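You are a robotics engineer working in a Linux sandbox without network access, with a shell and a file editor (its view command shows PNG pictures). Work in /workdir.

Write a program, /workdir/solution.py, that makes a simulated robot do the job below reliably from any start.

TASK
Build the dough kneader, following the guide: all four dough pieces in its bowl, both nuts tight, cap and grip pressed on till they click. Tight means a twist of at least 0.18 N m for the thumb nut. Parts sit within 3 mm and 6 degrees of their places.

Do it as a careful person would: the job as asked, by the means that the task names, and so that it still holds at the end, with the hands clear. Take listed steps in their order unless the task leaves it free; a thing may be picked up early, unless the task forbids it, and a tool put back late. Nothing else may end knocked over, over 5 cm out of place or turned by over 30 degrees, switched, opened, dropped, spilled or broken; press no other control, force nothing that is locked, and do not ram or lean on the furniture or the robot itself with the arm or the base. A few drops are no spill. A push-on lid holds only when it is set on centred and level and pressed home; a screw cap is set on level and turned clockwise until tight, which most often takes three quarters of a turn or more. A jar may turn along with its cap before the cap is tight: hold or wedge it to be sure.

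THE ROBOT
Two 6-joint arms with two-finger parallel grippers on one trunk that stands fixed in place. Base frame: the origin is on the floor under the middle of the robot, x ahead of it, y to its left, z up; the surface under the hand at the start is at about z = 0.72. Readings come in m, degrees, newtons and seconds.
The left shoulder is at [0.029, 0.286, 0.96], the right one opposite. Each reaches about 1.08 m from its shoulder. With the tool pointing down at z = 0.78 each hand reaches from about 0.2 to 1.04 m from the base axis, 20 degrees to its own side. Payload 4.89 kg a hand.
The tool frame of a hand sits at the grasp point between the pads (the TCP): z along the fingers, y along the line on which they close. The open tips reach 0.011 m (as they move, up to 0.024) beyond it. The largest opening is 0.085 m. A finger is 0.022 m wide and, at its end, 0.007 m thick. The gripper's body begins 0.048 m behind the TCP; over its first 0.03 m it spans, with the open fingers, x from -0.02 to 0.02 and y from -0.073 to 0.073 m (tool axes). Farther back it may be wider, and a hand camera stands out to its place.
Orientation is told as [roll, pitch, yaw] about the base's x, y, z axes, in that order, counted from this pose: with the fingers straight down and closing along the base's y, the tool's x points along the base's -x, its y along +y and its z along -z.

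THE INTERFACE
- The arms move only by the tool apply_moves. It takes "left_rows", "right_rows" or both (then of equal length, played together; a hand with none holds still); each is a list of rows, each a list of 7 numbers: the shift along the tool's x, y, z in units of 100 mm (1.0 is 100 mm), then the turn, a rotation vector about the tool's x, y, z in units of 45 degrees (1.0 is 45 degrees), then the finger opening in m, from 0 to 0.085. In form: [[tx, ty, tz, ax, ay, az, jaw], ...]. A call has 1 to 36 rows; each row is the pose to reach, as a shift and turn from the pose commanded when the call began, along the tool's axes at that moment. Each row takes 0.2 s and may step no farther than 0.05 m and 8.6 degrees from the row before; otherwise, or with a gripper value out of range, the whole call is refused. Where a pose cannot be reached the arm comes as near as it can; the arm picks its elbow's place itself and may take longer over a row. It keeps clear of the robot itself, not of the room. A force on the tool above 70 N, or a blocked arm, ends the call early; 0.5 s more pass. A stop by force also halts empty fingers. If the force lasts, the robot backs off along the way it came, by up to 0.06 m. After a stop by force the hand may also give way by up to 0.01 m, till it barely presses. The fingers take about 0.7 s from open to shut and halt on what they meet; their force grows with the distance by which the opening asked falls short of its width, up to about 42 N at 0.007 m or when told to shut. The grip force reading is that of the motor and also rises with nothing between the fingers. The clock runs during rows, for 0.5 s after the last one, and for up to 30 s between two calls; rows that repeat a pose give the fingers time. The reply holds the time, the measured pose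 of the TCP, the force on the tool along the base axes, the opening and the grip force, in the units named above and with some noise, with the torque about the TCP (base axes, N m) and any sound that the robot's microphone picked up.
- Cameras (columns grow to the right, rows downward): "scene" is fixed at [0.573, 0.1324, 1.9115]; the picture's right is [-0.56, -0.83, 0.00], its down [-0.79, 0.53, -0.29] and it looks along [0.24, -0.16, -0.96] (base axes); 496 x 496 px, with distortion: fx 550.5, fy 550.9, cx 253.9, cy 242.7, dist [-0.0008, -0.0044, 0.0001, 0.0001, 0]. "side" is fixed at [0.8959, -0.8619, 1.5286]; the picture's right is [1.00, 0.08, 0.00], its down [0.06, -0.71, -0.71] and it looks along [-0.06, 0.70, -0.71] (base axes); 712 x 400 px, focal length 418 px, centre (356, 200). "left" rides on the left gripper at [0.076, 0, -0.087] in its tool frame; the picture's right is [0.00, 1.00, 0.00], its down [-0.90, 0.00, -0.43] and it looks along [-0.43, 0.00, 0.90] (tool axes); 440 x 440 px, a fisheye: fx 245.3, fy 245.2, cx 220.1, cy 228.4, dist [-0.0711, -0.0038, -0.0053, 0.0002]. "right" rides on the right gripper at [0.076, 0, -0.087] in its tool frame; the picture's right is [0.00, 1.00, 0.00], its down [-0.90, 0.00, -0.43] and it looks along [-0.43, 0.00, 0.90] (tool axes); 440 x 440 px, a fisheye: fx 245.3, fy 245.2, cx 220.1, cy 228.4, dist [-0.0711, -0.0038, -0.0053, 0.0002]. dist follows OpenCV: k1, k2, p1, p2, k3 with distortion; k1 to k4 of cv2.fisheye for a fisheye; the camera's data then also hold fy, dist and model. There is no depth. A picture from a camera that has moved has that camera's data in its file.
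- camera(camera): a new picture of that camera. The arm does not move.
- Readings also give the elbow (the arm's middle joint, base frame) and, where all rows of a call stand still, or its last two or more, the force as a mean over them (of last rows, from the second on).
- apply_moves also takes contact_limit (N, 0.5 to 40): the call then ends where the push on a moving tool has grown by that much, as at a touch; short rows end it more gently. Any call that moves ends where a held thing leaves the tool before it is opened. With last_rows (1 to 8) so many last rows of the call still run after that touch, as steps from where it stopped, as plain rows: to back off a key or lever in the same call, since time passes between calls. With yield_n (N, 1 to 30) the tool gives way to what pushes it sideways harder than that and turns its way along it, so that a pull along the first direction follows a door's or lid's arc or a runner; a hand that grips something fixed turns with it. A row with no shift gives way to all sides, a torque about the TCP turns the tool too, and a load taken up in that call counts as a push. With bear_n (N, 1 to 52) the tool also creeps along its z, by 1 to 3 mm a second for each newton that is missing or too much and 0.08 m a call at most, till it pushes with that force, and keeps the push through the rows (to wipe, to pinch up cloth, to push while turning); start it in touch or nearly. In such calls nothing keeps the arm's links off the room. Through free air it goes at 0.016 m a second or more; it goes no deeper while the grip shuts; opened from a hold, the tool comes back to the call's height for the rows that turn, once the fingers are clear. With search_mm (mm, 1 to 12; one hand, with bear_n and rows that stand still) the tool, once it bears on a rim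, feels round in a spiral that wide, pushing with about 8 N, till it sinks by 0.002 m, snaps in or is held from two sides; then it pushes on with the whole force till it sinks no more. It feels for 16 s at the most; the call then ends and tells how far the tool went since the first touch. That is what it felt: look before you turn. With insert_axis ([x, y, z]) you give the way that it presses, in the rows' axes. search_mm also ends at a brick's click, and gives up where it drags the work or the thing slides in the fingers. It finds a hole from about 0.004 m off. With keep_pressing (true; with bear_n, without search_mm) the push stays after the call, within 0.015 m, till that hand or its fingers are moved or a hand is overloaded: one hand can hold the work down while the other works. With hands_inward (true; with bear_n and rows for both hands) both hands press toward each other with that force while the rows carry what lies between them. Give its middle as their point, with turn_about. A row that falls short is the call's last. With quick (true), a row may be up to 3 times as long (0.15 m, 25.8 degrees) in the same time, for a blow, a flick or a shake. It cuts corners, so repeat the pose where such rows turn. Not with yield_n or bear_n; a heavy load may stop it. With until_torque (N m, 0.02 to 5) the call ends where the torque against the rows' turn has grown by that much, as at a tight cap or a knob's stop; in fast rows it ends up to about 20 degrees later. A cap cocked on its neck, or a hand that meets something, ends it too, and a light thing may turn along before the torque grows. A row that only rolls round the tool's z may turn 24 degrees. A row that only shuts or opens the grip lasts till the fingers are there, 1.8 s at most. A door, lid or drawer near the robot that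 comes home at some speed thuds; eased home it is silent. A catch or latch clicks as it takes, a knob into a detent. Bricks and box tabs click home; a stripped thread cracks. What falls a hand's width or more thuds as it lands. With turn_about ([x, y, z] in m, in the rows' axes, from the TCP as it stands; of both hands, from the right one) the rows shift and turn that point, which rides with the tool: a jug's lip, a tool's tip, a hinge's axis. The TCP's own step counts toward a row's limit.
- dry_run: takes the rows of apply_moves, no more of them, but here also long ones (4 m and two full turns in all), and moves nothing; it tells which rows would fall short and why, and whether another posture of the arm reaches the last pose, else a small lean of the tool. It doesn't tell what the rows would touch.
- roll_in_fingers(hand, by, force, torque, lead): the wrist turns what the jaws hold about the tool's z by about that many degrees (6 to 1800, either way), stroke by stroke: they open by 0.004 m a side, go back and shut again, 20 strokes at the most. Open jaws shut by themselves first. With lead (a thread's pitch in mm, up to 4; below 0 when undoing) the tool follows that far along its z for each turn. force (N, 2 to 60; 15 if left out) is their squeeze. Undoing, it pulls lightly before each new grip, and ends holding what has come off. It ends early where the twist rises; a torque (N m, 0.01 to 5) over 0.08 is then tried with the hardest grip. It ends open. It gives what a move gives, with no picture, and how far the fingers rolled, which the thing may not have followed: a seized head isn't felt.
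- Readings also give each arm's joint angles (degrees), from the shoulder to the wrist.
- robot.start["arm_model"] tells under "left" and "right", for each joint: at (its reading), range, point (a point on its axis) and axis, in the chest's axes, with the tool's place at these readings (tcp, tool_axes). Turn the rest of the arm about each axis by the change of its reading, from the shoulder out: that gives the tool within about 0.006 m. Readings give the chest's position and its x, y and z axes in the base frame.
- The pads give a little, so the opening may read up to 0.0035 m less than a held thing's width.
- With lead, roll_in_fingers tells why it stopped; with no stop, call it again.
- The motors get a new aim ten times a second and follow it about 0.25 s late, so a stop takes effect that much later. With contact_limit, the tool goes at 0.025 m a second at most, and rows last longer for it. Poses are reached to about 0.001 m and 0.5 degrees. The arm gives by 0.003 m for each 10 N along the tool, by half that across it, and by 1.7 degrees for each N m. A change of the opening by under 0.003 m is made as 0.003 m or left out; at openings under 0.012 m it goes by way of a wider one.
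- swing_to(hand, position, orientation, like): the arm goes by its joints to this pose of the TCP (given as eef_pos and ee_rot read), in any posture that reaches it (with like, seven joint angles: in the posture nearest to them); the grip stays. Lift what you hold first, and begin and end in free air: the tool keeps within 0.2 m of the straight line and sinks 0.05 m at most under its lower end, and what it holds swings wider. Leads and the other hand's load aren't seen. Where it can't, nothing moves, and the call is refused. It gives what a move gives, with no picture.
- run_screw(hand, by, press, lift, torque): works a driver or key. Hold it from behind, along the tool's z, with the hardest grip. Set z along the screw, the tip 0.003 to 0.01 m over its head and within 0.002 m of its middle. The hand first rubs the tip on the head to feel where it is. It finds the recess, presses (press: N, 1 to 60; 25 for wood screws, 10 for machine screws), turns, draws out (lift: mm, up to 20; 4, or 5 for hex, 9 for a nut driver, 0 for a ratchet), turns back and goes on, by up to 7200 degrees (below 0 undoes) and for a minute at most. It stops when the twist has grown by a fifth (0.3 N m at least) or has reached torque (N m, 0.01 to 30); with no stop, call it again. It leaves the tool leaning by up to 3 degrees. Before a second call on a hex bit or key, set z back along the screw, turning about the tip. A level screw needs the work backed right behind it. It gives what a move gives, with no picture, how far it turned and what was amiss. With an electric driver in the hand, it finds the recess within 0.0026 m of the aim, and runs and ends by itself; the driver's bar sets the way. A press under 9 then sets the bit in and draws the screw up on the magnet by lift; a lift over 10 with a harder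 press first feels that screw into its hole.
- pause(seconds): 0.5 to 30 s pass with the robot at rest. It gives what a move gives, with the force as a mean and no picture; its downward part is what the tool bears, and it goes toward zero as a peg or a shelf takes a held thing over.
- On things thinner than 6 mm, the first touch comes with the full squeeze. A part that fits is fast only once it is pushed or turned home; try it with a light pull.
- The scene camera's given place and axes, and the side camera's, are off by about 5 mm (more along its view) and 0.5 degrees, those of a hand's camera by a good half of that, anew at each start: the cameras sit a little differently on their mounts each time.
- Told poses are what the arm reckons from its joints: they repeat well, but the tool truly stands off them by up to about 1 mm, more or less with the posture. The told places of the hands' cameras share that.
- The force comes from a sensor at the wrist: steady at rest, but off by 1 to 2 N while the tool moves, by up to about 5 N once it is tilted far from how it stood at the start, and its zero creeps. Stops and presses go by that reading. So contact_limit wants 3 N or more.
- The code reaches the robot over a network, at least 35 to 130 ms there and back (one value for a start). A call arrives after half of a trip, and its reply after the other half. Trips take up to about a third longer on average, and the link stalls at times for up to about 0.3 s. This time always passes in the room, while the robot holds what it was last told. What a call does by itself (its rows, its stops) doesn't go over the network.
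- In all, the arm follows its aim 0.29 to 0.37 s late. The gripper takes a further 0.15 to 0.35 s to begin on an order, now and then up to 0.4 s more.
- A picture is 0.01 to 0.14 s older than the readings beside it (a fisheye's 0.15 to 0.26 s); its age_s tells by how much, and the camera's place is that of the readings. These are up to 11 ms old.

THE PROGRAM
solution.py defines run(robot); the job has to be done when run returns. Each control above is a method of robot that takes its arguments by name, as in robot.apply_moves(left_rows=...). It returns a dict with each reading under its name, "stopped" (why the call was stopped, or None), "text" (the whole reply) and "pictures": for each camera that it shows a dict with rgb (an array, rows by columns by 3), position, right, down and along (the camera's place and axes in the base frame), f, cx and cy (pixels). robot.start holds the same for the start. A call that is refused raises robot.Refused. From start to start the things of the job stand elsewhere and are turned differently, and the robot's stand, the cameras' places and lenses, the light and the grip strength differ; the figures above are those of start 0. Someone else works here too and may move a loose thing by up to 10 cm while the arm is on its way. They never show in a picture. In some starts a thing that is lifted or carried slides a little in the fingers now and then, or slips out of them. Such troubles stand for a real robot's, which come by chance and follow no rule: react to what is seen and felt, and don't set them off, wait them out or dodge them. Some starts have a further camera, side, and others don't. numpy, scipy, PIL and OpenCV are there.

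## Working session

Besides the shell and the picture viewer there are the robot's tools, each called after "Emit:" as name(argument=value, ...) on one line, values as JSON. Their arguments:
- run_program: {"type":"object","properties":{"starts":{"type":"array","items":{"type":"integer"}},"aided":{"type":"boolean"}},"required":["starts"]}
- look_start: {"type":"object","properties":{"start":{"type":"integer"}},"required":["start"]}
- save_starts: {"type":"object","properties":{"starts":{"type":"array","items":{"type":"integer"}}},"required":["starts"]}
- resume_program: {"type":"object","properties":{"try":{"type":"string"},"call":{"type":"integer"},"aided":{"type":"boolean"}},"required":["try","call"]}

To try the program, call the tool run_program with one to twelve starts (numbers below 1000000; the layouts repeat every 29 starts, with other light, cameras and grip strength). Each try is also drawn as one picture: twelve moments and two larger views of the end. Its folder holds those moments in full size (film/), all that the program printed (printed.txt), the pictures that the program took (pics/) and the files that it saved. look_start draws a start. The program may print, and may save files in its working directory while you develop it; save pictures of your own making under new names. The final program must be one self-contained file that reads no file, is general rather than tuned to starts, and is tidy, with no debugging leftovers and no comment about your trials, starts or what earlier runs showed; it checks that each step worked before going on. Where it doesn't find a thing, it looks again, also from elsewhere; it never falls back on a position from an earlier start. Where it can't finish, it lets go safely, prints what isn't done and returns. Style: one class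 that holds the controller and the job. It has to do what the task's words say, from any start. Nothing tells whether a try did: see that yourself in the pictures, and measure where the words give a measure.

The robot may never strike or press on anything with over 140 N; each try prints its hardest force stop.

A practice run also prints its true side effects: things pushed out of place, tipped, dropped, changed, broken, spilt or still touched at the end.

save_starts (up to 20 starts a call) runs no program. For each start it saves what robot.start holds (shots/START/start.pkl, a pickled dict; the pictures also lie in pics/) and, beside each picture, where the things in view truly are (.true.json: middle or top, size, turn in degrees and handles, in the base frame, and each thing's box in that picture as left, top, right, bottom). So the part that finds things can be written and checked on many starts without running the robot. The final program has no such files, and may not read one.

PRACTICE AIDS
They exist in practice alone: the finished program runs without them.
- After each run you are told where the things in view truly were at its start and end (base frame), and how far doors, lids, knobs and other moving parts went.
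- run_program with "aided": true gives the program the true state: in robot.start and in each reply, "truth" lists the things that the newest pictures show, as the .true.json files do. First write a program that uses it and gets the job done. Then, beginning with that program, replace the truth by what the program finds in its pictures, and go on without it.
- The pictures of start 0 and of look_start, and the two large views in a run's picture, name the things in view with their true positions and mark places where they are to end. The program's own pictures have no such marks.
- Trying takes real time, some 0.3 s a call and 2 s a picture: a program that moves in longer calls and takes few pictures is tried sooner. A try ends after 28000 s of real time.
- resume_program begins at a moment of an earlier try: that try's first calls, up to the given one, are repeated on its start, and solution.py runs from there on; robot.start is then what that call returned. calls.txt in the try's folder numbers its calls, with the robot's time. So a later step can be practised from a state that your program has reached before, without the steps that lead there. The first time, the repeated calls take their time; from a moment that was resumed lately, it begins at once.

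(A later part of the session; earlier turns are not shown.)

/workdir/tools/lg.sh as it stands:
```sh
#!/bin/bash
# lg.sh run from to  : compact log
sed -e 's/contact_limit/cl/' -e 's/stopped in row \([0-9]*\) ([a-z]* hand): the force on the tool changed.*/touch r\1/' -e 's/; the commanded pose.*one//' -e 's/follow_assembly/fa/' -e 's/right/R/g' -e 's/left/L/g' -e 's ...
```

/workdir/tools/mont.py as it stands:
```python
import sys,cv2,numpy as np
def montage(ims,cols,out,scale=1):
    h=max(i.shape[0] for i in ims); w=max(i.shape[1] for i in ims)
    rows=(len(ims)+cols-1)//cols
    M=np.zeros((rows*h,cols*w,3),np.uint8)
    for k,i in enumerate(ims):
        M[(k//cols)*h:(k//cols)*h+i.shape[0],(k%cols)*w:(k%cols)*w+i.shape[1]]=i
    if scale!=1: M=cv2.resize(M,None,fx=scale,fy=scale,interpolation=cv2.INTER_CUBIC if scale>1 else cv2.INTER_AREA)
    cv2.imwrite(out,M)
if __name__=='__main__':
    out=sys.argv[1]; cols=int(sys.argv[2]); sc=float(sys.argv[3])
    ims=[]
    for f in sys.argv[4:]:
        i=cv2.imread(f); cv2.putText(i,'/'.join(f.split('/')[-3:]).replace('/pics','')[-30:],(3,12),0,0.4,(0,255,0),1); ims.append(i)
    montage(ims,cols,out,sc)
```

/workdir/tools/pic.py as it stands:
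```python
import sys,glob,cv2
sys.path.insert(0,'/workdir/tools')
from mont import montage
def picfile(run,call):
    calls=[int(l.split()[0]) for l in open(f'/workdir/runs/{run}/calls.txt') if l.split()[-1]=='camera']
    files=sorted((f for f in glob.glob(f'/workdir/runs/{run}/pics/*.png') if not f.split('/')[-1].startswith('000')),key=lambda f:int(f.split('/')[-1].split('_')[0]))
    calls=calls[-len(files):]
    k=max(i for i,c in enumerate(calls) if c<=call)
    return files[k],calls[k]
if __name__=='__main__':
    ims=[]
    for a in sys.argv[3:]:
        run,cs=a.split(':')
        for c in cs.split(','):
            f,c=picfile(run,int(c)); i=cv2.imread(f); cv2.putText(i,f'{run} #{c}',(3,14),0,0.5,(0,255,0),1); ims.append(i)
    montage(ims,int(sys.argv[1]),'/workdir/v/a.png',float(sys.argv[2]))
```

```bash
cd /workdir; for s in 3 0 11 5; do echo "--- $s"; tools/lg.sh 014_start$s "== advance dough" "== advance bar" | grep -E "pick|let_go|SETB|=4 \[|cl=20|STOP|inspect" | sed -e 's/\[[-0-9., ]*\] F/F/' | cut -c1-120 | head -44; done
```

```text
--- 3
  inspect R dough  True 0.66 at [611.9 -43.3 735.4] lean 0.0 yaw -13 | minus truth [1.9 0.7 -0.6] tilt 0 yaw 161.0
  > pick R dough
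   # 135 318s R=4 [611.1 -43.3 746.6] F [-0.1, -0.1, 0.4] w 38.3 f 1.0  
   # 136 320s R=4 [611.0 -43.4 747.3] F [-0.4, 0.1, 2.7] w 35.1 f 3.9  
   # 137 321s R=5 cl=20 [610.9 -43.6 761.4] F [0.2, 0.1, -1.1] w 34.8 f 3.5  
   # 140 332s R=7 cl=4 [793.9 -128.7 819.7] F [0.4, 0.0, -0.2] w 34.8 f 3.8  
  > let_go R
   # 142 336s R=4 [793.9 -127.8 816.5] F [0.3, 0.3, 0.3] w 50.0 f 0.2  
  inspect R dough placed True 0.66 at [794.9 -129.0 766.0] lean 0.6 yaw -132 | minus truth [1.9 -1.0 -3.0] tilt 0 yaw -1
  inspect L dough  True 0.56 at [658.1 318.7 743.6] lean 0.0 yaw -2 | minus truth [-0.9 -0.3 -1.4] tilt 0 yaw -37.0
  > pick L dough
   # 169 391s L=4 [658.2 318.7 755.2] F [0.1, -0.2, 0.1] w 38.3 f 1.1  
   # 170 394s L=4 [658.2 318.7 754.9] F [0.0, -0.1, -0.6] w 35.1 f 0.6 STOP stopped in row 4 (L hand): the held thing L 
   # 171 396s L=4 [658.2 318.6 755.3] F [0.1, -0.1, 0.7] w 32.1 f 5.0  
   # 172 397s L=5 cl=20 [657.9 318.5 769.5] F [-0.1, -0.1, -1.4] w 32.1 f 5.1  
   # 175 409s L=7 cl=4 [792.3 -70.4 818.0] F [-0.1, -0.4, -0.4] w 32.1 f 5.0  
  > let_go L
   # 177 412s L=4 [793.2 -71.7 814.3] F [0.0, -0.2, -0.5] w 50.0 f 0.0  
  inspect L dough placed True 0.63 at [793.6 -128.0 765.8] lean 1.0 yaw -132 | minus truth [0.6 -0.0 -3.2] tilt 0 yaw -1
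  inspect L dough  True 0.49 at [727.5 241.4 743.6] lean 0.0 yaw -1 | minus truth [-0.5 -0.6 -1.4] tilt 0 yaw 50.0
  > pick L dough
   # 198 454s L=4 [727.4 241.4 754.9] F [0.2, -0.2, 0.6] w 36.7 f 1.1  
   # 199 456s L=4 [727.2 241.4 755.0] F [0.2, 0.2, 0.0] w 45.1 f 0.0 STOP stopped in row 4 (L hand): the held thing L th
   # 200 458s L=4 [727.2 241.2 755.9] F [-0.1, 0.1, 2.4] w 33.2 f 7.1  
   # 201 460s L=5 cl=20 [727.0 241.3 770.0] F [0.1, -0.3, -1.5] w 33.2 f 6.4  
   # 204 471s L=7 cl=4 [849.0 -68.5 828.7] F [-0.4, -0.5, -0.2] w 33.2 f 6.4  
  > let_go L
   # 206 474s L=4 [848.2 -68.1 824.3] F [-0.2, -0.5, 0.1] w 50.0 f 0.1  
  inspect L dough placed True 0.62 at [793.3 -128.2 767.5] lean 1.3 yaw -132 | minus truth [0.3 -0.2 -1.5] tilt 0 yaw -1
  inspect L dough  True 0.46 at [698.0 142.7 744.1] lean 0.0 yaw -1 | minus truth [-1.0 0.7 -0.9] tilt 0 yaw 27.0
  > pick L dough
   # 225 506s L=4 [697.4 143.3 755.4] F [0.0, 0.1, 0.0] w 38.3 f 1.2  
   # 226 508s L=4 [697.8 143.0 755.1] F [0.0, -0.4, 0.2] w 35.1 f 0.2 STOP stopped in row 4 (L hand): the held thing L t
   # 227 510s L=4 [697.7 143.0 754.8] F [0.0, -0.1, -0.1] w 32.7 f 1.1 STOP stopped in row 4 (L hand): the held thing L 
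   # 228 512s L=4 [697.7 143.0 754.5] F [0.0, 0.0, -0.4] w 30.0 f 2.6 STOP stopped in row 4 (L hand): the held thing L t
   # 229 514s L=4 [697.7 143.0 754.1] F [0.5, -0.1, 0.0] w 27.3 f 1.9 STOP stopped in row 4 (L hand): the held thing L t
   # 230 516s L=4 [697.7 143.0 754.1] F [0.2, -0.4, 0.0] w 50.0 f 0.0  
  SETBACK the fingers missed the dough
  inspect L dough  True 0.41 at [698.3 141.7 742.9] lean 0.0 yaw -2 | minus truth [-0.7 -1.3 -2.1] tilt 0 yaw 28.0
  > pick L dough
   # 243 542s L=4 [698.2 142.4 753.9] F [-0.2, -0.3, -0.6] w 38.1 f 0.0  
   # 244 544s L=4 [698.2 142.4 753.9] F [0.0, -0.3, -0.4] w 34.8 f 0.2  
   # 245 546s L=4 [698.2 142.4 753.9] F [0.0, -0.3, -0.6] w 32.1 f 0.0  
   # 246 547s L=4 [698.2 142.4 753.9] F [-0.1, -0.5, -0.8] w 29.2 f 0.4  
--- 0
  inspect L dough  True 0.59 at [740.2 223.9 738.3] lean 0.0 yaw -2 | minus truth [1.2 -0.1 -0.7] tilt 19 yaw 81.0
  > pick L dough
   # 143 345s L=4 [740.5 223.5 749.2] F [-0.8, 0.9, 0.3] w 38.4 f 0.7  
   # 144 347s L=4 [740.5 223.5 749.6] F [-1.2, 0.3, 1.4] w 35.6 f 3.1  
   # 145 348s L=5 cl=20 [739.9 223.4 764.8] F [-0.1, -0.1, -1.0] w 35.6 f 2.6  
   # 148 360s L=7 cl=4 [714.9 -70.6 813.2] F [-0.6, 0.5, -0.4] w 35.6 f 2.9  
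  > let_go L
   # 150 364s L=4 [714.6 -71.9 809.1] F [-0.1, 0.1, 0.4] w 50.1 f 0.0  
  inspect L dough placed True 0.62 at [715.3 -66.9 764.4] lean 2.6 yaw -145 | minus truth [1.3 -0.9 -0.6] tilt 3 yaw 109
  inspect L dough  True 0.43 at [829.4 123.3 744.4] lean 0.0 yaw 1 | minus truth [-0.6 -0.7 -0.6] tilt 0 yaw 120.0
  > pick L dough
   # 170 405s L=4 [829.3 123.6 755.9] F [-0.6, 0.0, -0.2] w 38.4 f 0.8  
   # 171 407s L=4 [829.3 123.6 756.3] F [-0.4, -0.1, 0.6] w 35.6 f 2.3  
   # 172 409s L=4 [829.3 123.6 755.8] F [0.6, 0.3, 0.0] w 33.9 f 4.9 STOP stopped in row 4 (L hand): the held thing L th
   # 173 411s L=5 cl=20 [829.4 123.9 770.7] F [-0.5, 0.9, -0.1] w 31.9 f 3.4  
   # 176 421s L=7 cl=4 [735.0 -16.1 816.5] F [-0.7, 1.2, -0.4] w 31.9 f 3.1  
  > let_go L
   # 178 425s L=4 [734.7 -16.9 813.0] F [-0.6, 1.0, -0.6] w 50.4 f 0.1  
  inspect L dough placed True 0.58 at [715.1 -67.2 764.4] lean 2.7 yaw -145 | minus truth [1.1 -1.2 -0.6] tilt 3 yaw 109
  inspect L dough  True 0.54 at [760.4 336.8 744.0] lean 0.0 yaw 8 | minus truth [-0.6 -0.2 -1.0] tilt 0 yaw 176.0
  > pick L dough
   # 198 467s L=4 [760.5 337.3 755.3] F [-0.5, 0.4, 1.1] w 38.9 f 0.8  
   # 199 469s L=4 [760.5 337.3 755.7] F [-0.9, 0.4, 1.7] w 35.6 f 3.0  
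   # 200 471s L=4 [760.5 337.1 756.0] F [-0.7, 0.2, 1.2] w 33.6 f 6.7  
   # 201 473s L=5 cl=20 [759.9 336.7 769.7] F [-0.3, -0.1, -0.5] w 33.6 f 5.6  
   # 204 484s L=7 cl=4 [766.3 -90.0 820.9] F [0.0, 0.4, -0.1] w 33.6 f 5.8  
  > let_go L
   # 206 488s L=4 [765.8 -91.1 816.4] F [-0.6, 0.4, 0.0] w 50.7 f 0.0  
  inspect L dough placed True 0.62 at [714.8 -66.2 762.4] lean 2.5 yaw -165 | minus truth [0.8 -0.2 -2.6] tilt 3 yaw 109
  inspect L dough  True 0.47 at [822.2 195.4 744.6] lean 0.0 yaw 2 | minus truth [0.2 -0.6 -0.4] tilt 0 yaw 50.0
  > pick L dough
   # 226 527s L=4 [822.2 195.5 756.0] F [-0.2, 0.4, 0.8] w 38.4 f 0.1  
   # 227 530s L=4 [822.2 195.4 755.4] F [0.4, 0.9, -0.4] w 36.1 f 0.2 STOP stopped in row 4 (L hand): the held thing L t
   # 228 532s L=4 [822.2 195.4 755.8] F [0.6, 0.6, 0.9] w 32.5 f 4.7  
   # 229 533s L=5 cl=20 [821.9 195.6 769.7] F [-0.4, 0.5, -0.9] w 32.5 f 4.5  
   # 232 543s L=7 cl=4 [786.9 -37.2 820.7] F [0.0, 0.6, -0.3] w 32.5 f 3.8  
  > let_go L
   # 234 547s L=4 [786.4 -37.7 816.8] F [-0.8, 0.3, 0.7] w 50.1 f 0.0  
  inspect L dough placed True 0.60 at [714.9 -66.7 763.2] lean 2.6 yaw -165 | minus truth [0.9 -0.7 -1.8] tilt 3 yaw 109
--- 11
  inspect L dough  True 0.56 at [666.8 155.5 743.8] lean 0.0 yaw 4 | minus truth [0.8 0.5 -1.2] tilt 0 yaw -151.0
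  > pick L dough
   # 177 422s L=4 [666.3 155.9 755.2] F [0.0, -1.2, 1.3] w 38.4 f 0.4  
   # 178 424s L=4 [666.3 155.9 755.5] F [0.1, -1.3, 1.9] w 36.0 f 2.6  
   # 179 426s L=4 [666.3 156.0 755.6] F [-0.6, -1.4, 3.6] w 34.1 f 5.9  
   # 180 428s L=5 cl=20 [666.8 155.5 770.0] F [-0.1, -0.3, 0.1] w 34.1 f 5.8  
   # 183 438s L=7 cl=4 [773.3 -19.4 820.1] F [-0.1, -0.4, 1.2] w 34.1 f 4.9  
  > let_go L
   # 185 442s L=4 [771.7 -19.8 815.4] F [0.8, -1.2, 0.7] w 49.9 f 0.1  
  inspect L dough placed True 0.71 at [771.8 -20.8 766.1] lean 0.1 yaw 131 | minus truth [0.8 0.2 -2.9] tilt 0 yaw 178.0
  inspect R dough  True 0.62 at [551.1 -327.6 735.5] lean 0.0 yaw -34 | minus truth [-0.9 0.4 -0.5] tilt 0 yaw 16.0
  > pick R dough
   # 213 505s R=4 [551.0 -327.6 746.9] F [0.3, 0.5, 1.1] w 36.9 f 1.6  
   # 214 507s R=4 [551.0 -327.6 746.5] F [0.2, 0.6, 1.0] w 45.0 f 0.7 STOP stopped in row 4 (R hand): the held thing L t
   # 215 508s R=4 [551.2 -327.7 746.9] F [-0.1, 0.9, 2.3] w 34.4 f 5.1  
   # 216 510s R=5 cl=20 [550.6 -327.6 761.7] F [0.1, 0.1, 0.2] w 34.4 f 4.8  
   # 219 522s R=7 cl=4 [828.8 -76.6 818.5] F [-0.2, 0.3, -0.1] w 34.4 f 5.4  
  > let_go R
   # 221 525s R=4 [829.3 -76.1 814.9] F [0.3, 0.0, 0.1] w 50.5 f 0.1  
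  inspect R dough placed True 0.62 at [770.6 -20.8 767.9] lean 0.4 yaw 131 | minus truth [-0.4 0.2 -1.1] tilt 0 yaw 178.
  inspect L dough  True 0.67 at [596.1 296.3 739.0] lean 0.0 yaw -5 | minus truth [0.1 0.3 4.0] tilt 163 yaw 61.0
  > pick L dough
   # 248 584s L=4 [596.2 296.0 749.4] F [-0.2, -1.7, 0.6] w 38.4 f 1.0  
   # 249 586s L=4 [596.2 296.0 749.7] F [-0.4, -1.6, 1.0] w 36.3 f 2.3  
   # 250 588s L=4 [596.2 296.1 749.9] F [-0.4, -1.5, 0.9] w 34.1 f 5.3  
   # 251 590s L=5 cl=20 [596.2 296.0 765.0] F [-0.7, -1.7, -1.9] w 34.1 f 5.1  
   # 254 602s L=7 cl=4 [773.7 -76.4 820.1] F [-0.5, -0.4, 0.5] w 34.1 f 4.8  
  > let_go L
   # 256 605s L=4 [772.3 -76.9 815.6] F [-0.8, -1.3, 0.2] w 50.5 f 0.1  
  inspect L dough placed True 0.66 at [778.3 -74.4 770.8] lean 0.0 yaw -149 | minus truth [0.3 0.6 2.8] tilt 163 yaw 88.
  inspect L dough  True 0.65 at [673.5 366.0 743.8] lean 0.0 yaw 4 | minus truth [0.5 0.0 -1.2] tilt 0 yaw 37.0
  > pick L dough
   # 276 651s L=4 [673.3 366.1 756.0] F [-0.2, -0.4, 1.8] w 36.9 f 1.4  
   # 277 653s L=4 [673.2 366.1 755.2] F [-1.3, -0.7, 0.4] w 36.9 f 2.4 STOP stopped in row 4 (L hand): the held thing L 
   # 278 655s L=4 [673.3 366.1 755.6] F [-0.6, -0.6, 1.6] w 33.5 f 4.7  
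   # 279 656s L=5 cl=20 [673.4 366.1 770.4] F [-0.3, -0.9, -1.0] w 33.5 f 4.7  
   # 282 668s L=7 cl=4 [829.6 -19.6 820.2] F [-0.5, -0.7, -0.3] w 33.5 f 4.7  
  > let_go L
   # 284 671s L=4 [829.1 -19.7 817.2] F [-0.5, -1.7, 0.5] w 49.6 f 0.0  
  inspect L dough placed True 0.64 at [778.3 -74.5 770.2] lean 0.3 yaw -149 | minus truth [0.3 0.5 2.2] tilt 163 yaw 88.
--- 5
  inspect L dough  True 0.53 at [643.0 260.0 739.3] lean 0.0 yaw -1 | minus truth [1.0 -0.0 -0.7] tilt 34 yaw -67.0
  > pick L dough
   # 270 634s L=4 [643.0 260.1 752.8] F [0.6, 0.8, 1.3] w 38.4 f 0.4  
   # 271 636s L=4 [643.1 260.1 753.2] F [0.7, 1.1, 2.6] w 35.5 f 3.3  
   # 272 638s L=5 cl=20 [642.5 260.2 767.8] F [0.6, 0.5, 0.1] w 35.5 f 3.3  
   # 275 648s L=7 cl=4 [746.3 -93.6 819.5] F [0.7, 1.6, 1.0] w 35.5 f 2.4  
  > let_go L
   # 277 652s L=4 [745.5 -94.5 815.7] F [-0.6, 0.7, 1.2] w 49.9 f 0.1  
  inspect L dough placed True 0.68 at [750.8 -98.3 770.1] lean 0.4 yaw 134 | minus truth [-0.2 -1.3 1.1] tilt 0 yaw -101
  inspect R dough  True 0.64 at [595.1 -70.5 734.9] lean 0.0 yaw -2 | minus truth [-1.9 -0.5 -1.1] tilt 0 yaw 37.0
  > pick R dough
   # 306 718s R=4 [595.3 -69.7 746.0] F [-0.3, 0.6, 0.6] w 38.4 f 0.5  
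   # 307 720s R=4 [595.3 -69.7 746.4] F [-0.2, 0.4, 1.5] w 35.5 f 2.2  
   # 308 722s R=4 [595.2 -69.8 746.4] F [-0.6, 0.2, 1.7] w 33.6 f 5.3  
   # 309 724s R=5 cl=20 [595.0 -69.9 761.6] F [-0.7, 0.5, -0.4] w 33.6 f 5.2  
   # 312 735s R=7 cl=4 [749.0 -150.1 817.9] F [-0.4, 0.1, -0.2] w 33.6 f 6.3  
  > let_go R
   # 314 738s R=4 [749.6 -150.0 813.4] F [-0.3, 0.0, 0.3] w 49.7 f 0.1  
  inspect R dough placed True 0.58 at [749.4 -97.4 767.0] lean 0.1 yaw 134 | minus truth [-1.6 -0.4 -2.0] tilt 0 yaw -10
  inspect L dough  True 0.42 at [767.4 232.1 743.4] lean 0.0 yaw -1 | minus truth [-1.6 -1.9 -1.6] tilt 0 yaw -63.0
  > pick L dough
   # 341 794s L=4 [767.0 231.3 755.0] F [0.5, 0.4, 1.4] w 38.4 f 0.3  
   # 342 795s L=4 [767.0 231.2 755.4] F [0.2, 1.4, 3.9] w 35.5 f 3.3  
   # 343 797s L=5 cl=20 [767.6 231.5 770.0] F [0.9, 1.3, 1.0] w 35.5 f 2.9  
   # 346 807s L=7 cl=4 [802.7 -91.5 819.8] F [0.4, 1.1, 1.3] w 35.5 f 2.3  
  > let_go L
   # 348 811s L=4 [801.9 -90.6 815.5] F [0.3, 0.6, 2.4] w 49.9 f 0.0  
  inspect L dough placed True 0.64 at [750.9 -98.2 769.7] lean 0.4 yaw 134 | minus truth [-0.1 -1.2 0.7] tilt 0 yaw -101
  inspect L dough  True 0.41 at [721.4 76.9 742.1] lean 0.0 yaw -6 | minus truth [-0.6 -1.1 -2.9] tilt 0 yaw -101.0
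  > pick L dough
   # 368 851s L=4 [721.0 77.0 753.7] F [0.1, 0.6, 1.6] w 38.4 f 0.5  
   # 369 853s L=4 [721.0 77.0 754.0] F [-0.2, 0.8, 2.4] w 35.5 f 3.1  
   # 370 855s L=5 cl=20 [720.7 77.0 768.5] F [-0.9, -0.1, 1.0] w 35.5 f 2.5  
   # 373 862s L=7 cl=4 [523.1 -129.8 752.5] F [-0.8, 1.0, 1.3] w 35.5 f 2.6  
  > let_go L
   # 375 865s L=4 [522.8 -129.8 748.8] F [0.0, 1.0, 1.8] w 49.9 f 0.0  
  inspect R dough  True 0.56 at [522.6 -128.7 734.7] lean 0.0 yaw -36 | minus truth [-1.4 0.3 -1.3] tilt 0 yaw -126.0
  > pick R dough
   # 396 912s R=4 [522.5 -128.6 745.7] F [-0.5, 0.1, 1.3] w 36.7 f 2.0  
   # 397 914s R=4 [522.4 -128.6 745.9] F [-0.5, -0.3, 1.2] w 36.0 f 2.2  
   # 398 916s R=4 [522.2 -128.5 746.2] F [-0.6, -0.3, 1.5] w 33.6 f 5.7  
   # 399 917s R=5 cl=20 [523.0 -128.6 760.7] F [-0.6, 0.2, -0.9] w 33.6 f 6.3  
   # 402 929s R=7 cl=4 [805.5 -146.3 818.2] F [-0.7, -0.3, 0.0] w 33.6 f 5.8  
  > let_go R
```

```bash
cd /workdir && grep -h "held thing" runs/014_start*/log.txt | sed -e 's/\[[-0-9., ]*\] \[[-0-9., ]*\] F/F/' -e 's/ T \[[^]]*\]//' | cut -c1-250 | head -3; for s in 3 0 11 7 5 26; do echo "-- $s: $(grep -c 'held thing' runs/014_start$s/log.txt)"; grep -E "SETBACK|TRUTH moved" runs/014_start$s/log.txt | cut -c1-110 | grep -v -E "moved (bowl|paddle|bar) " | head -24; done; tools/lg.sh 014_start3 "# 246 " "== advance dough" | head -12 | cut -c1-170;  python tools/pic.py 4 0.9 014_start3:220,238,270,272
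```

```text
   # 172 409s left=4 F [0.6, 0.3, 0.0] w 33.9 f 4.9 STOP stopped in row 4 (left hand): the held thing left the tool; the commanded pose is now the measured one 
   # 227 530s left=4 F [0.4, 0.9, -0.4] w 36.1 f 0.2 STOP stopped in row 4 (left hand): the held thing left the tool; the commanded pose is now the measured one 
   # 479 1421s left=21 F [-2.7, 2.4, -1.0] w 0.0 f 32.8 STOP stopped in row 21 (left hand): the held thing left the tool; the commanded pose is now the measured one 
-- 3: 7
     TRUTH moved grip [-6.0 0.0 0.0] to [800.0 305.0 741.0] 170.0 85
  SETBACK the fingers missed the dough
  SETBACK the fingers missed the dough
     TRUTH moved crank [0.0 -2.0 -4.0] to [826.0 -133.0 881.0] -88.0 7
     TRUTH moved crank [1.0 2.0 2.0] to [826.0 -130.0 883.0] -88.0 2
     TRUTH moved crank [-2.0 -2.0 0.0] to [824.0 -132.0 883.0] -88.0 2
     TRUTH moved grip [3.0 -2.0 -2.0] to [531.0 -132.0 741.0] 162.0 0
     TRUTH moved crank [0.0 0.0 -3.0] to [825.0 -132.0 880.0] -85.0 10
     TRUTH moved cap [0.0 2.0 2.0] to [823.0 -101.0 891.0] -29.0 7
-- 0: 3
     TRUTH moved grip [-5.0 0.0 0.0] to [875.0 381.0 741.0] 169.0 84
     TRUTH moved crank [0.0 0.0 -3.0] to [713.0 -42.0 877.0] 158.0 9
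     TRUTH moved cap [-3.0 -1.0 0.0] to [740.0 -54.0 886.0] -4.0 4
  SETBACK the part slipped out of the fingers
     TRUTH moved grip [-5.0 4.0 -2.0] to [626.0 -271.0 741.0] 160.0 0
     TRUTH moved crank [2.0 0.0 -3.0] to [713.0 -42.0 876.0] 155.0 13
     TRUTH moved cap [2.0 -2.0 2.0] to [740.0 -55.0 888.0] -7.0 10
     TRUTH moved grip [0.0 1.0 3.0] to [682.0 -28.0 891.0] -177.0 11
-- 11: 2
     TRUTH moved base [-22.0 0.0 0.0] to [800.0 -50.0 798.0] -90.0 0
     TRUTH moved crank [0.0 2.0 -2.0] to [800.0 -78.0 881.0] -88.0 10
     TRUTH moved cap [0.0 3.0 2.0] to [800.0 -47.0 891.0] 134.0 6
     TRUTH moved grip [0.0 0.0 3.0] to [801.0 -111.0 897.0] 30.0 7
     TRUTH moved crank [0.0 0.0 15.0] to [801.0 -78.0 897.0] -88.0 7
     TRUTH moved cap [0.0 0.0 15.0] to [800.0 -48.0 905.0] 134.0 7
     TRUTH moved crank [-1.0 -1.0 25.0] to [800.0 -79.0 922.0] -89.0 2
     TRUTH moved cap [0.0 0.0 22.0] to [800.0 -48.0 927.0] 133.0 2
     TRUTH moved crank [1.0 0.0 -11.0] to [800.0 -79.0 909.0] -90.0 1
     TRUTH moved cap [0.0 0.0 -10.0] to [800.0 -48.0 915.0] 132.0 1
     TRUTH moved crank [0.0 -1.0 -26.0] to [800.0 -80.0 883.0] -89.0 1
     TRUTH moved cap [0.0 -2.0 -25.0] to [800.0 -50.0 890.0] 132.0 0
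     TRUTH moved grip [1.0 -1.0 3.0] to [802.0 -112.0 897.0] 31.0 7
     TRUTH moved grip [2.0 -1.0 -3.0] to [803.0 -112.0 893.0] 30.0 10
     TRUTH moved grip [-2.0 1.0 4.0] to [801.0 -111.0 897.0] 29.0 7
     TRUTH moved crank [-2.0 0.0 2.0] to [801.0 -79.0 882.0] -88.0 7
     TRUTH moved grip [-2.0 1.0 4.0] to [802.0 -111.0 897.0] 29.0 7
     TRUTH moved grip [-2.0 0.0 4.0] to [803.0 -111.0 897.0] 30.0 7
     TRUTH moved grip [-1.0 0.0 4.0] to [804.0 -111.0 897.0] 30.0 7
     TRUTH moved grip [-2.0 0.0 4.0] to [804.0 -111.0 897.0] 30.0 7
     TRUTH moved grip [-1.0 0.0 4.0] to [805.0 -111.0 897.0] 30.0 7
     TRUTH moved grip [0.0 0.0 -3.0] to [805.0 -111.0 894.0] 29.0 9
     TRUTH moved grip [-1.0 1.0 4.0] to [805.0 -110.0 897.0] 29.0 7
     TRUTH moved grip [-2.0 1.0 4.0] to [804.0 -110.0 897.0] 28.0 7
-- 7: 3
     TRUTH moved grip [-3.0 5.0 0.0] to [847.0 276.0 741.0] 124.0 85
  SETBACK the dough has moved
  SETBACK the fingers missed the bush
     TRUTH moved bush [-15.0 -10.0 0.0] to [655.0 -646.0 730.0] 11.0 180
  SETBACK the fingers missed the bush
     TRUTH moved bush [-6.0 -10.0 0.0] to [649.0 -656.0 730.0] 8.0 180
  SETBACK the fingers missed the bush
     TRUTH moved bush [2.0 19.0 0.0] to [651.0 -638.0 730.0] 1.0 180
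  SETBACK the fingers missed the bush
     TRUTH moved bush [-15.0 -14.0 0.0] to [635.0 -651.0 730.0] -2.0 180
  SETBACK the fingers missed the bush
     TRUTH moved bush [-11.0 -11.0 0.0] to [743.0 -493.0 739.0] 76.0 180
  SETBACK the fingers missed the bush
  SETBACK the fingers missed the bush
     TRUTH moved bush [-15.0 15.0 0.0] to [727.0 -478.0 739.0] 92.0 180
  SETBACK the fingers missed the bush
     TRUTH moved bush [-11.0 11.0 0.0] to [716.0 -467.0 739.0] 81.0 180
  SETBACK the fingers missed the bush
     TRUTH moved bush [-17.0 2.0 0.0] to [699.0 -465.0 739.0] 99.0 180
  SETBACK the fingers missed the bush
     TRUTH moved bush [-15.0 0.0 0.0] to [684.0 -464.0 739.0] 91.0 180
  SETBACK the fingers missed the bush
-- 5: 0
     TRUTH moved grip [0.0 -5.0 0.0] to [906.0 225.0 741.0] -82.0 85
     TRUTH moved base [-4.0 -1.0 0.0] to [811.0 -123.0 798.0] -176.0 0
     TRUTH moved base [-5.0 0.0 0.0] to [806.0 -123.0 798.0] -176.0 0
  SETBACK the base has moved
     TRUTH moved base [-4.0 0.0 0.0] to [802.0 -123.0 798.0] -176.0 0
     TRUTH moved base [-4.0 -1.0 0.0] to [798.0 -124.0 798.0] -176.0 0
     TRUTH moved base [-21.0 3.0 0.0] to [777.0 -121.0 798.0] -176.0 0
     TRUTH moved dough [-3.0 0.0 0.0] to [642.0 260.0 740.0] -67.0 34
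     TRUTH moved crank [-1.0 0.0 -3.0] to [746.0 -122.0 881.0] -176.0 6
     TRUTH moved grip [1.0 2.0 -4.0] to [708.0 -500.0 750.0] -43.0 0
     TRUTH moved crank [2.0 1.0 -2.0] to [748.0 -121.0 881.0] -177.0 10
     TRUTH moved cap [3.0 1.0 3.0] to [779.0 -119.0 892.0] -80.0 5
     TRUTH moved grip [-1.0 0.0 3.0] to [714.0 -123.0 897.0] -10.0 7
-- 26: 1
     TRUTH moved grip [-3.0 4.0 0.0] to [874.0 320.0 741.0] 115.0 85
     TRUTH moved base [-26.0 -15.0 0.0] to [846.0 -115.0 798.0] -90.0 0
     TRUTH moved dough [-3.0 -1.0 -3.0] to [686.0 246.0 736.0] -27.0 0
     TRUTH moved nut [-2.0 -2.0 0.0] to [1025.0 -527.0 738.0] -144.0 0
     TRUTH moved grip [-3.0 -1.0 0.0] to [871.0 319.0 741.0] 118.0 85
     TRUTH moved crank [0.0 -1.0 -5.0] to [848.0 -147.0 881.0] -91.0 7
     TRUTH moved cap [1.0 5.0 0.0] to [749.0 -460.0 740.0] -118.0 85
     TRUTH moved grip [0.0 0.0 -4.0] to [575.0 -82.0 741.0] 42.0 0
     TRUTH moved crank [1.0 0.0 -3.0] to [848.0 -146.0 880.0] -89.0 10
     TRUTH moved grip [1.0 1.0 -3.0] to [849.0 -179.0 893.0] 43.0 9
     TRUTH moved grip [0.0 0.0 3.0] to [849.0 -179.0 896.0] 44.0 8
   # 246 547s L=4 [698.2 142.4 753.9] [0.0, -0.2, -16.9] F [-0.1, -0.5, -0.8] w 29.2 f 0.4  
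   # 247 549s L=4 [698.2 142.4 754.4] [0.0, -0.2, -16.9] F [-0.1, -0.1, -0.6] w 27.3 f 1.6 STOP stopped in row 4 (L hand): the held thing L the tool 
   # 248 551s L=4 [698.2 142.4 754.4] [0.0, -0.2, -16.9] F [0.1, -0.3, -0.5] w 50.0 f 0.0  
   # 249 553s L=5 [698.2 141.8 790.5] [0.0, -0.2, -16.9] F [-0.1, -0.2, -1.5] w 50.0 f 0.1  
  SETBACK the fingers missed the dough
```

View /workdir/v/a.png

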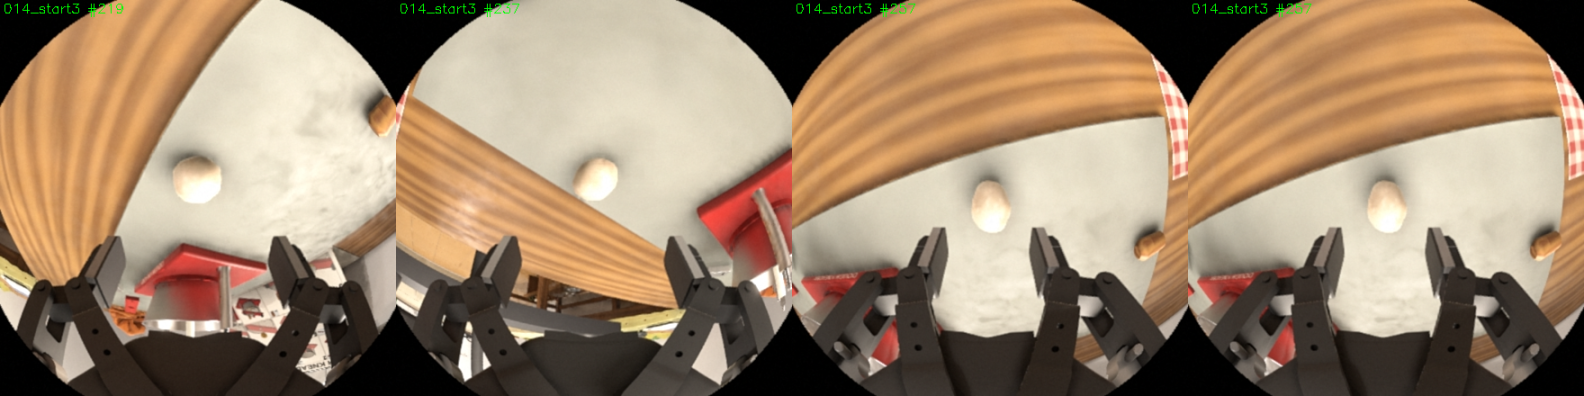

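```bash
cd /workdir; ls; wc -l src/*.py dev/*.py; ls runs | tail -20; cat tools/build.sh tools/lg.sh
```

```text
dev
pics
runs
shots
solution.py
src
start0
tools
v
   289 src/a_geom.py
   225 src/b_vis.py
    76 src/c_map.py
   166 src/d_find.py
   200 src/d_plan.py
   675 src/e_ctl.py
    87 dev/dims.py
     6 dev/dimv.py
    41 dev/e1.py
    42 dev/e2.py
    45 dev/e3.py
    53 dev/e4.py
    28 dev/e5.py
     6 dev/e6.py
   108 dev/lib0.py
    66 dev/vis0.py
   146 dev/z_dev.py
    27 dev/z_survey.py
  2286 total
012_start31
012_start34
012_start36
012_start38
012_start40
012_start43
012_start44
012_start52
012_start53
012_start55
013_start0
013_start11
013_start3
013_start7
014_start0
014_start11
014_start26
014_start3
014_start5
014_start7
#!/bin/bash
cd /workdir
if [ "$1" = final ]; then cat src/*.py > solution.py; else cat src/*.py dev/z_dev.py > solution.py; fi
python -m py_compile solution.py && rm -rf __pycache__ && wc -l solution.py
#!/bin/bash
# lg.sh run from to  : compact log
sed -e 's/contact_limit/cl/' -e 's/stopped in row \([0-9]*\) ([a-z]* hand): the force on the tool changed.*/touch r\1/' -e 's/; the commanded pose.*one//' -e 's/follow_assembly/fa/' -e 's/right/R/g' -e 's/left/L/g' -e 's/ T \[[^]]*\]//' /workdir/runs/$1/log.txt | cut -c1-210 | awk -v a="$2" -v b="$3" 'BEGIN{on=(a=="")} a!="" && $0 ~ a {on=1} on && b!="" && $0 ~ b && seen {exit} on{print; seen=1}'
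```

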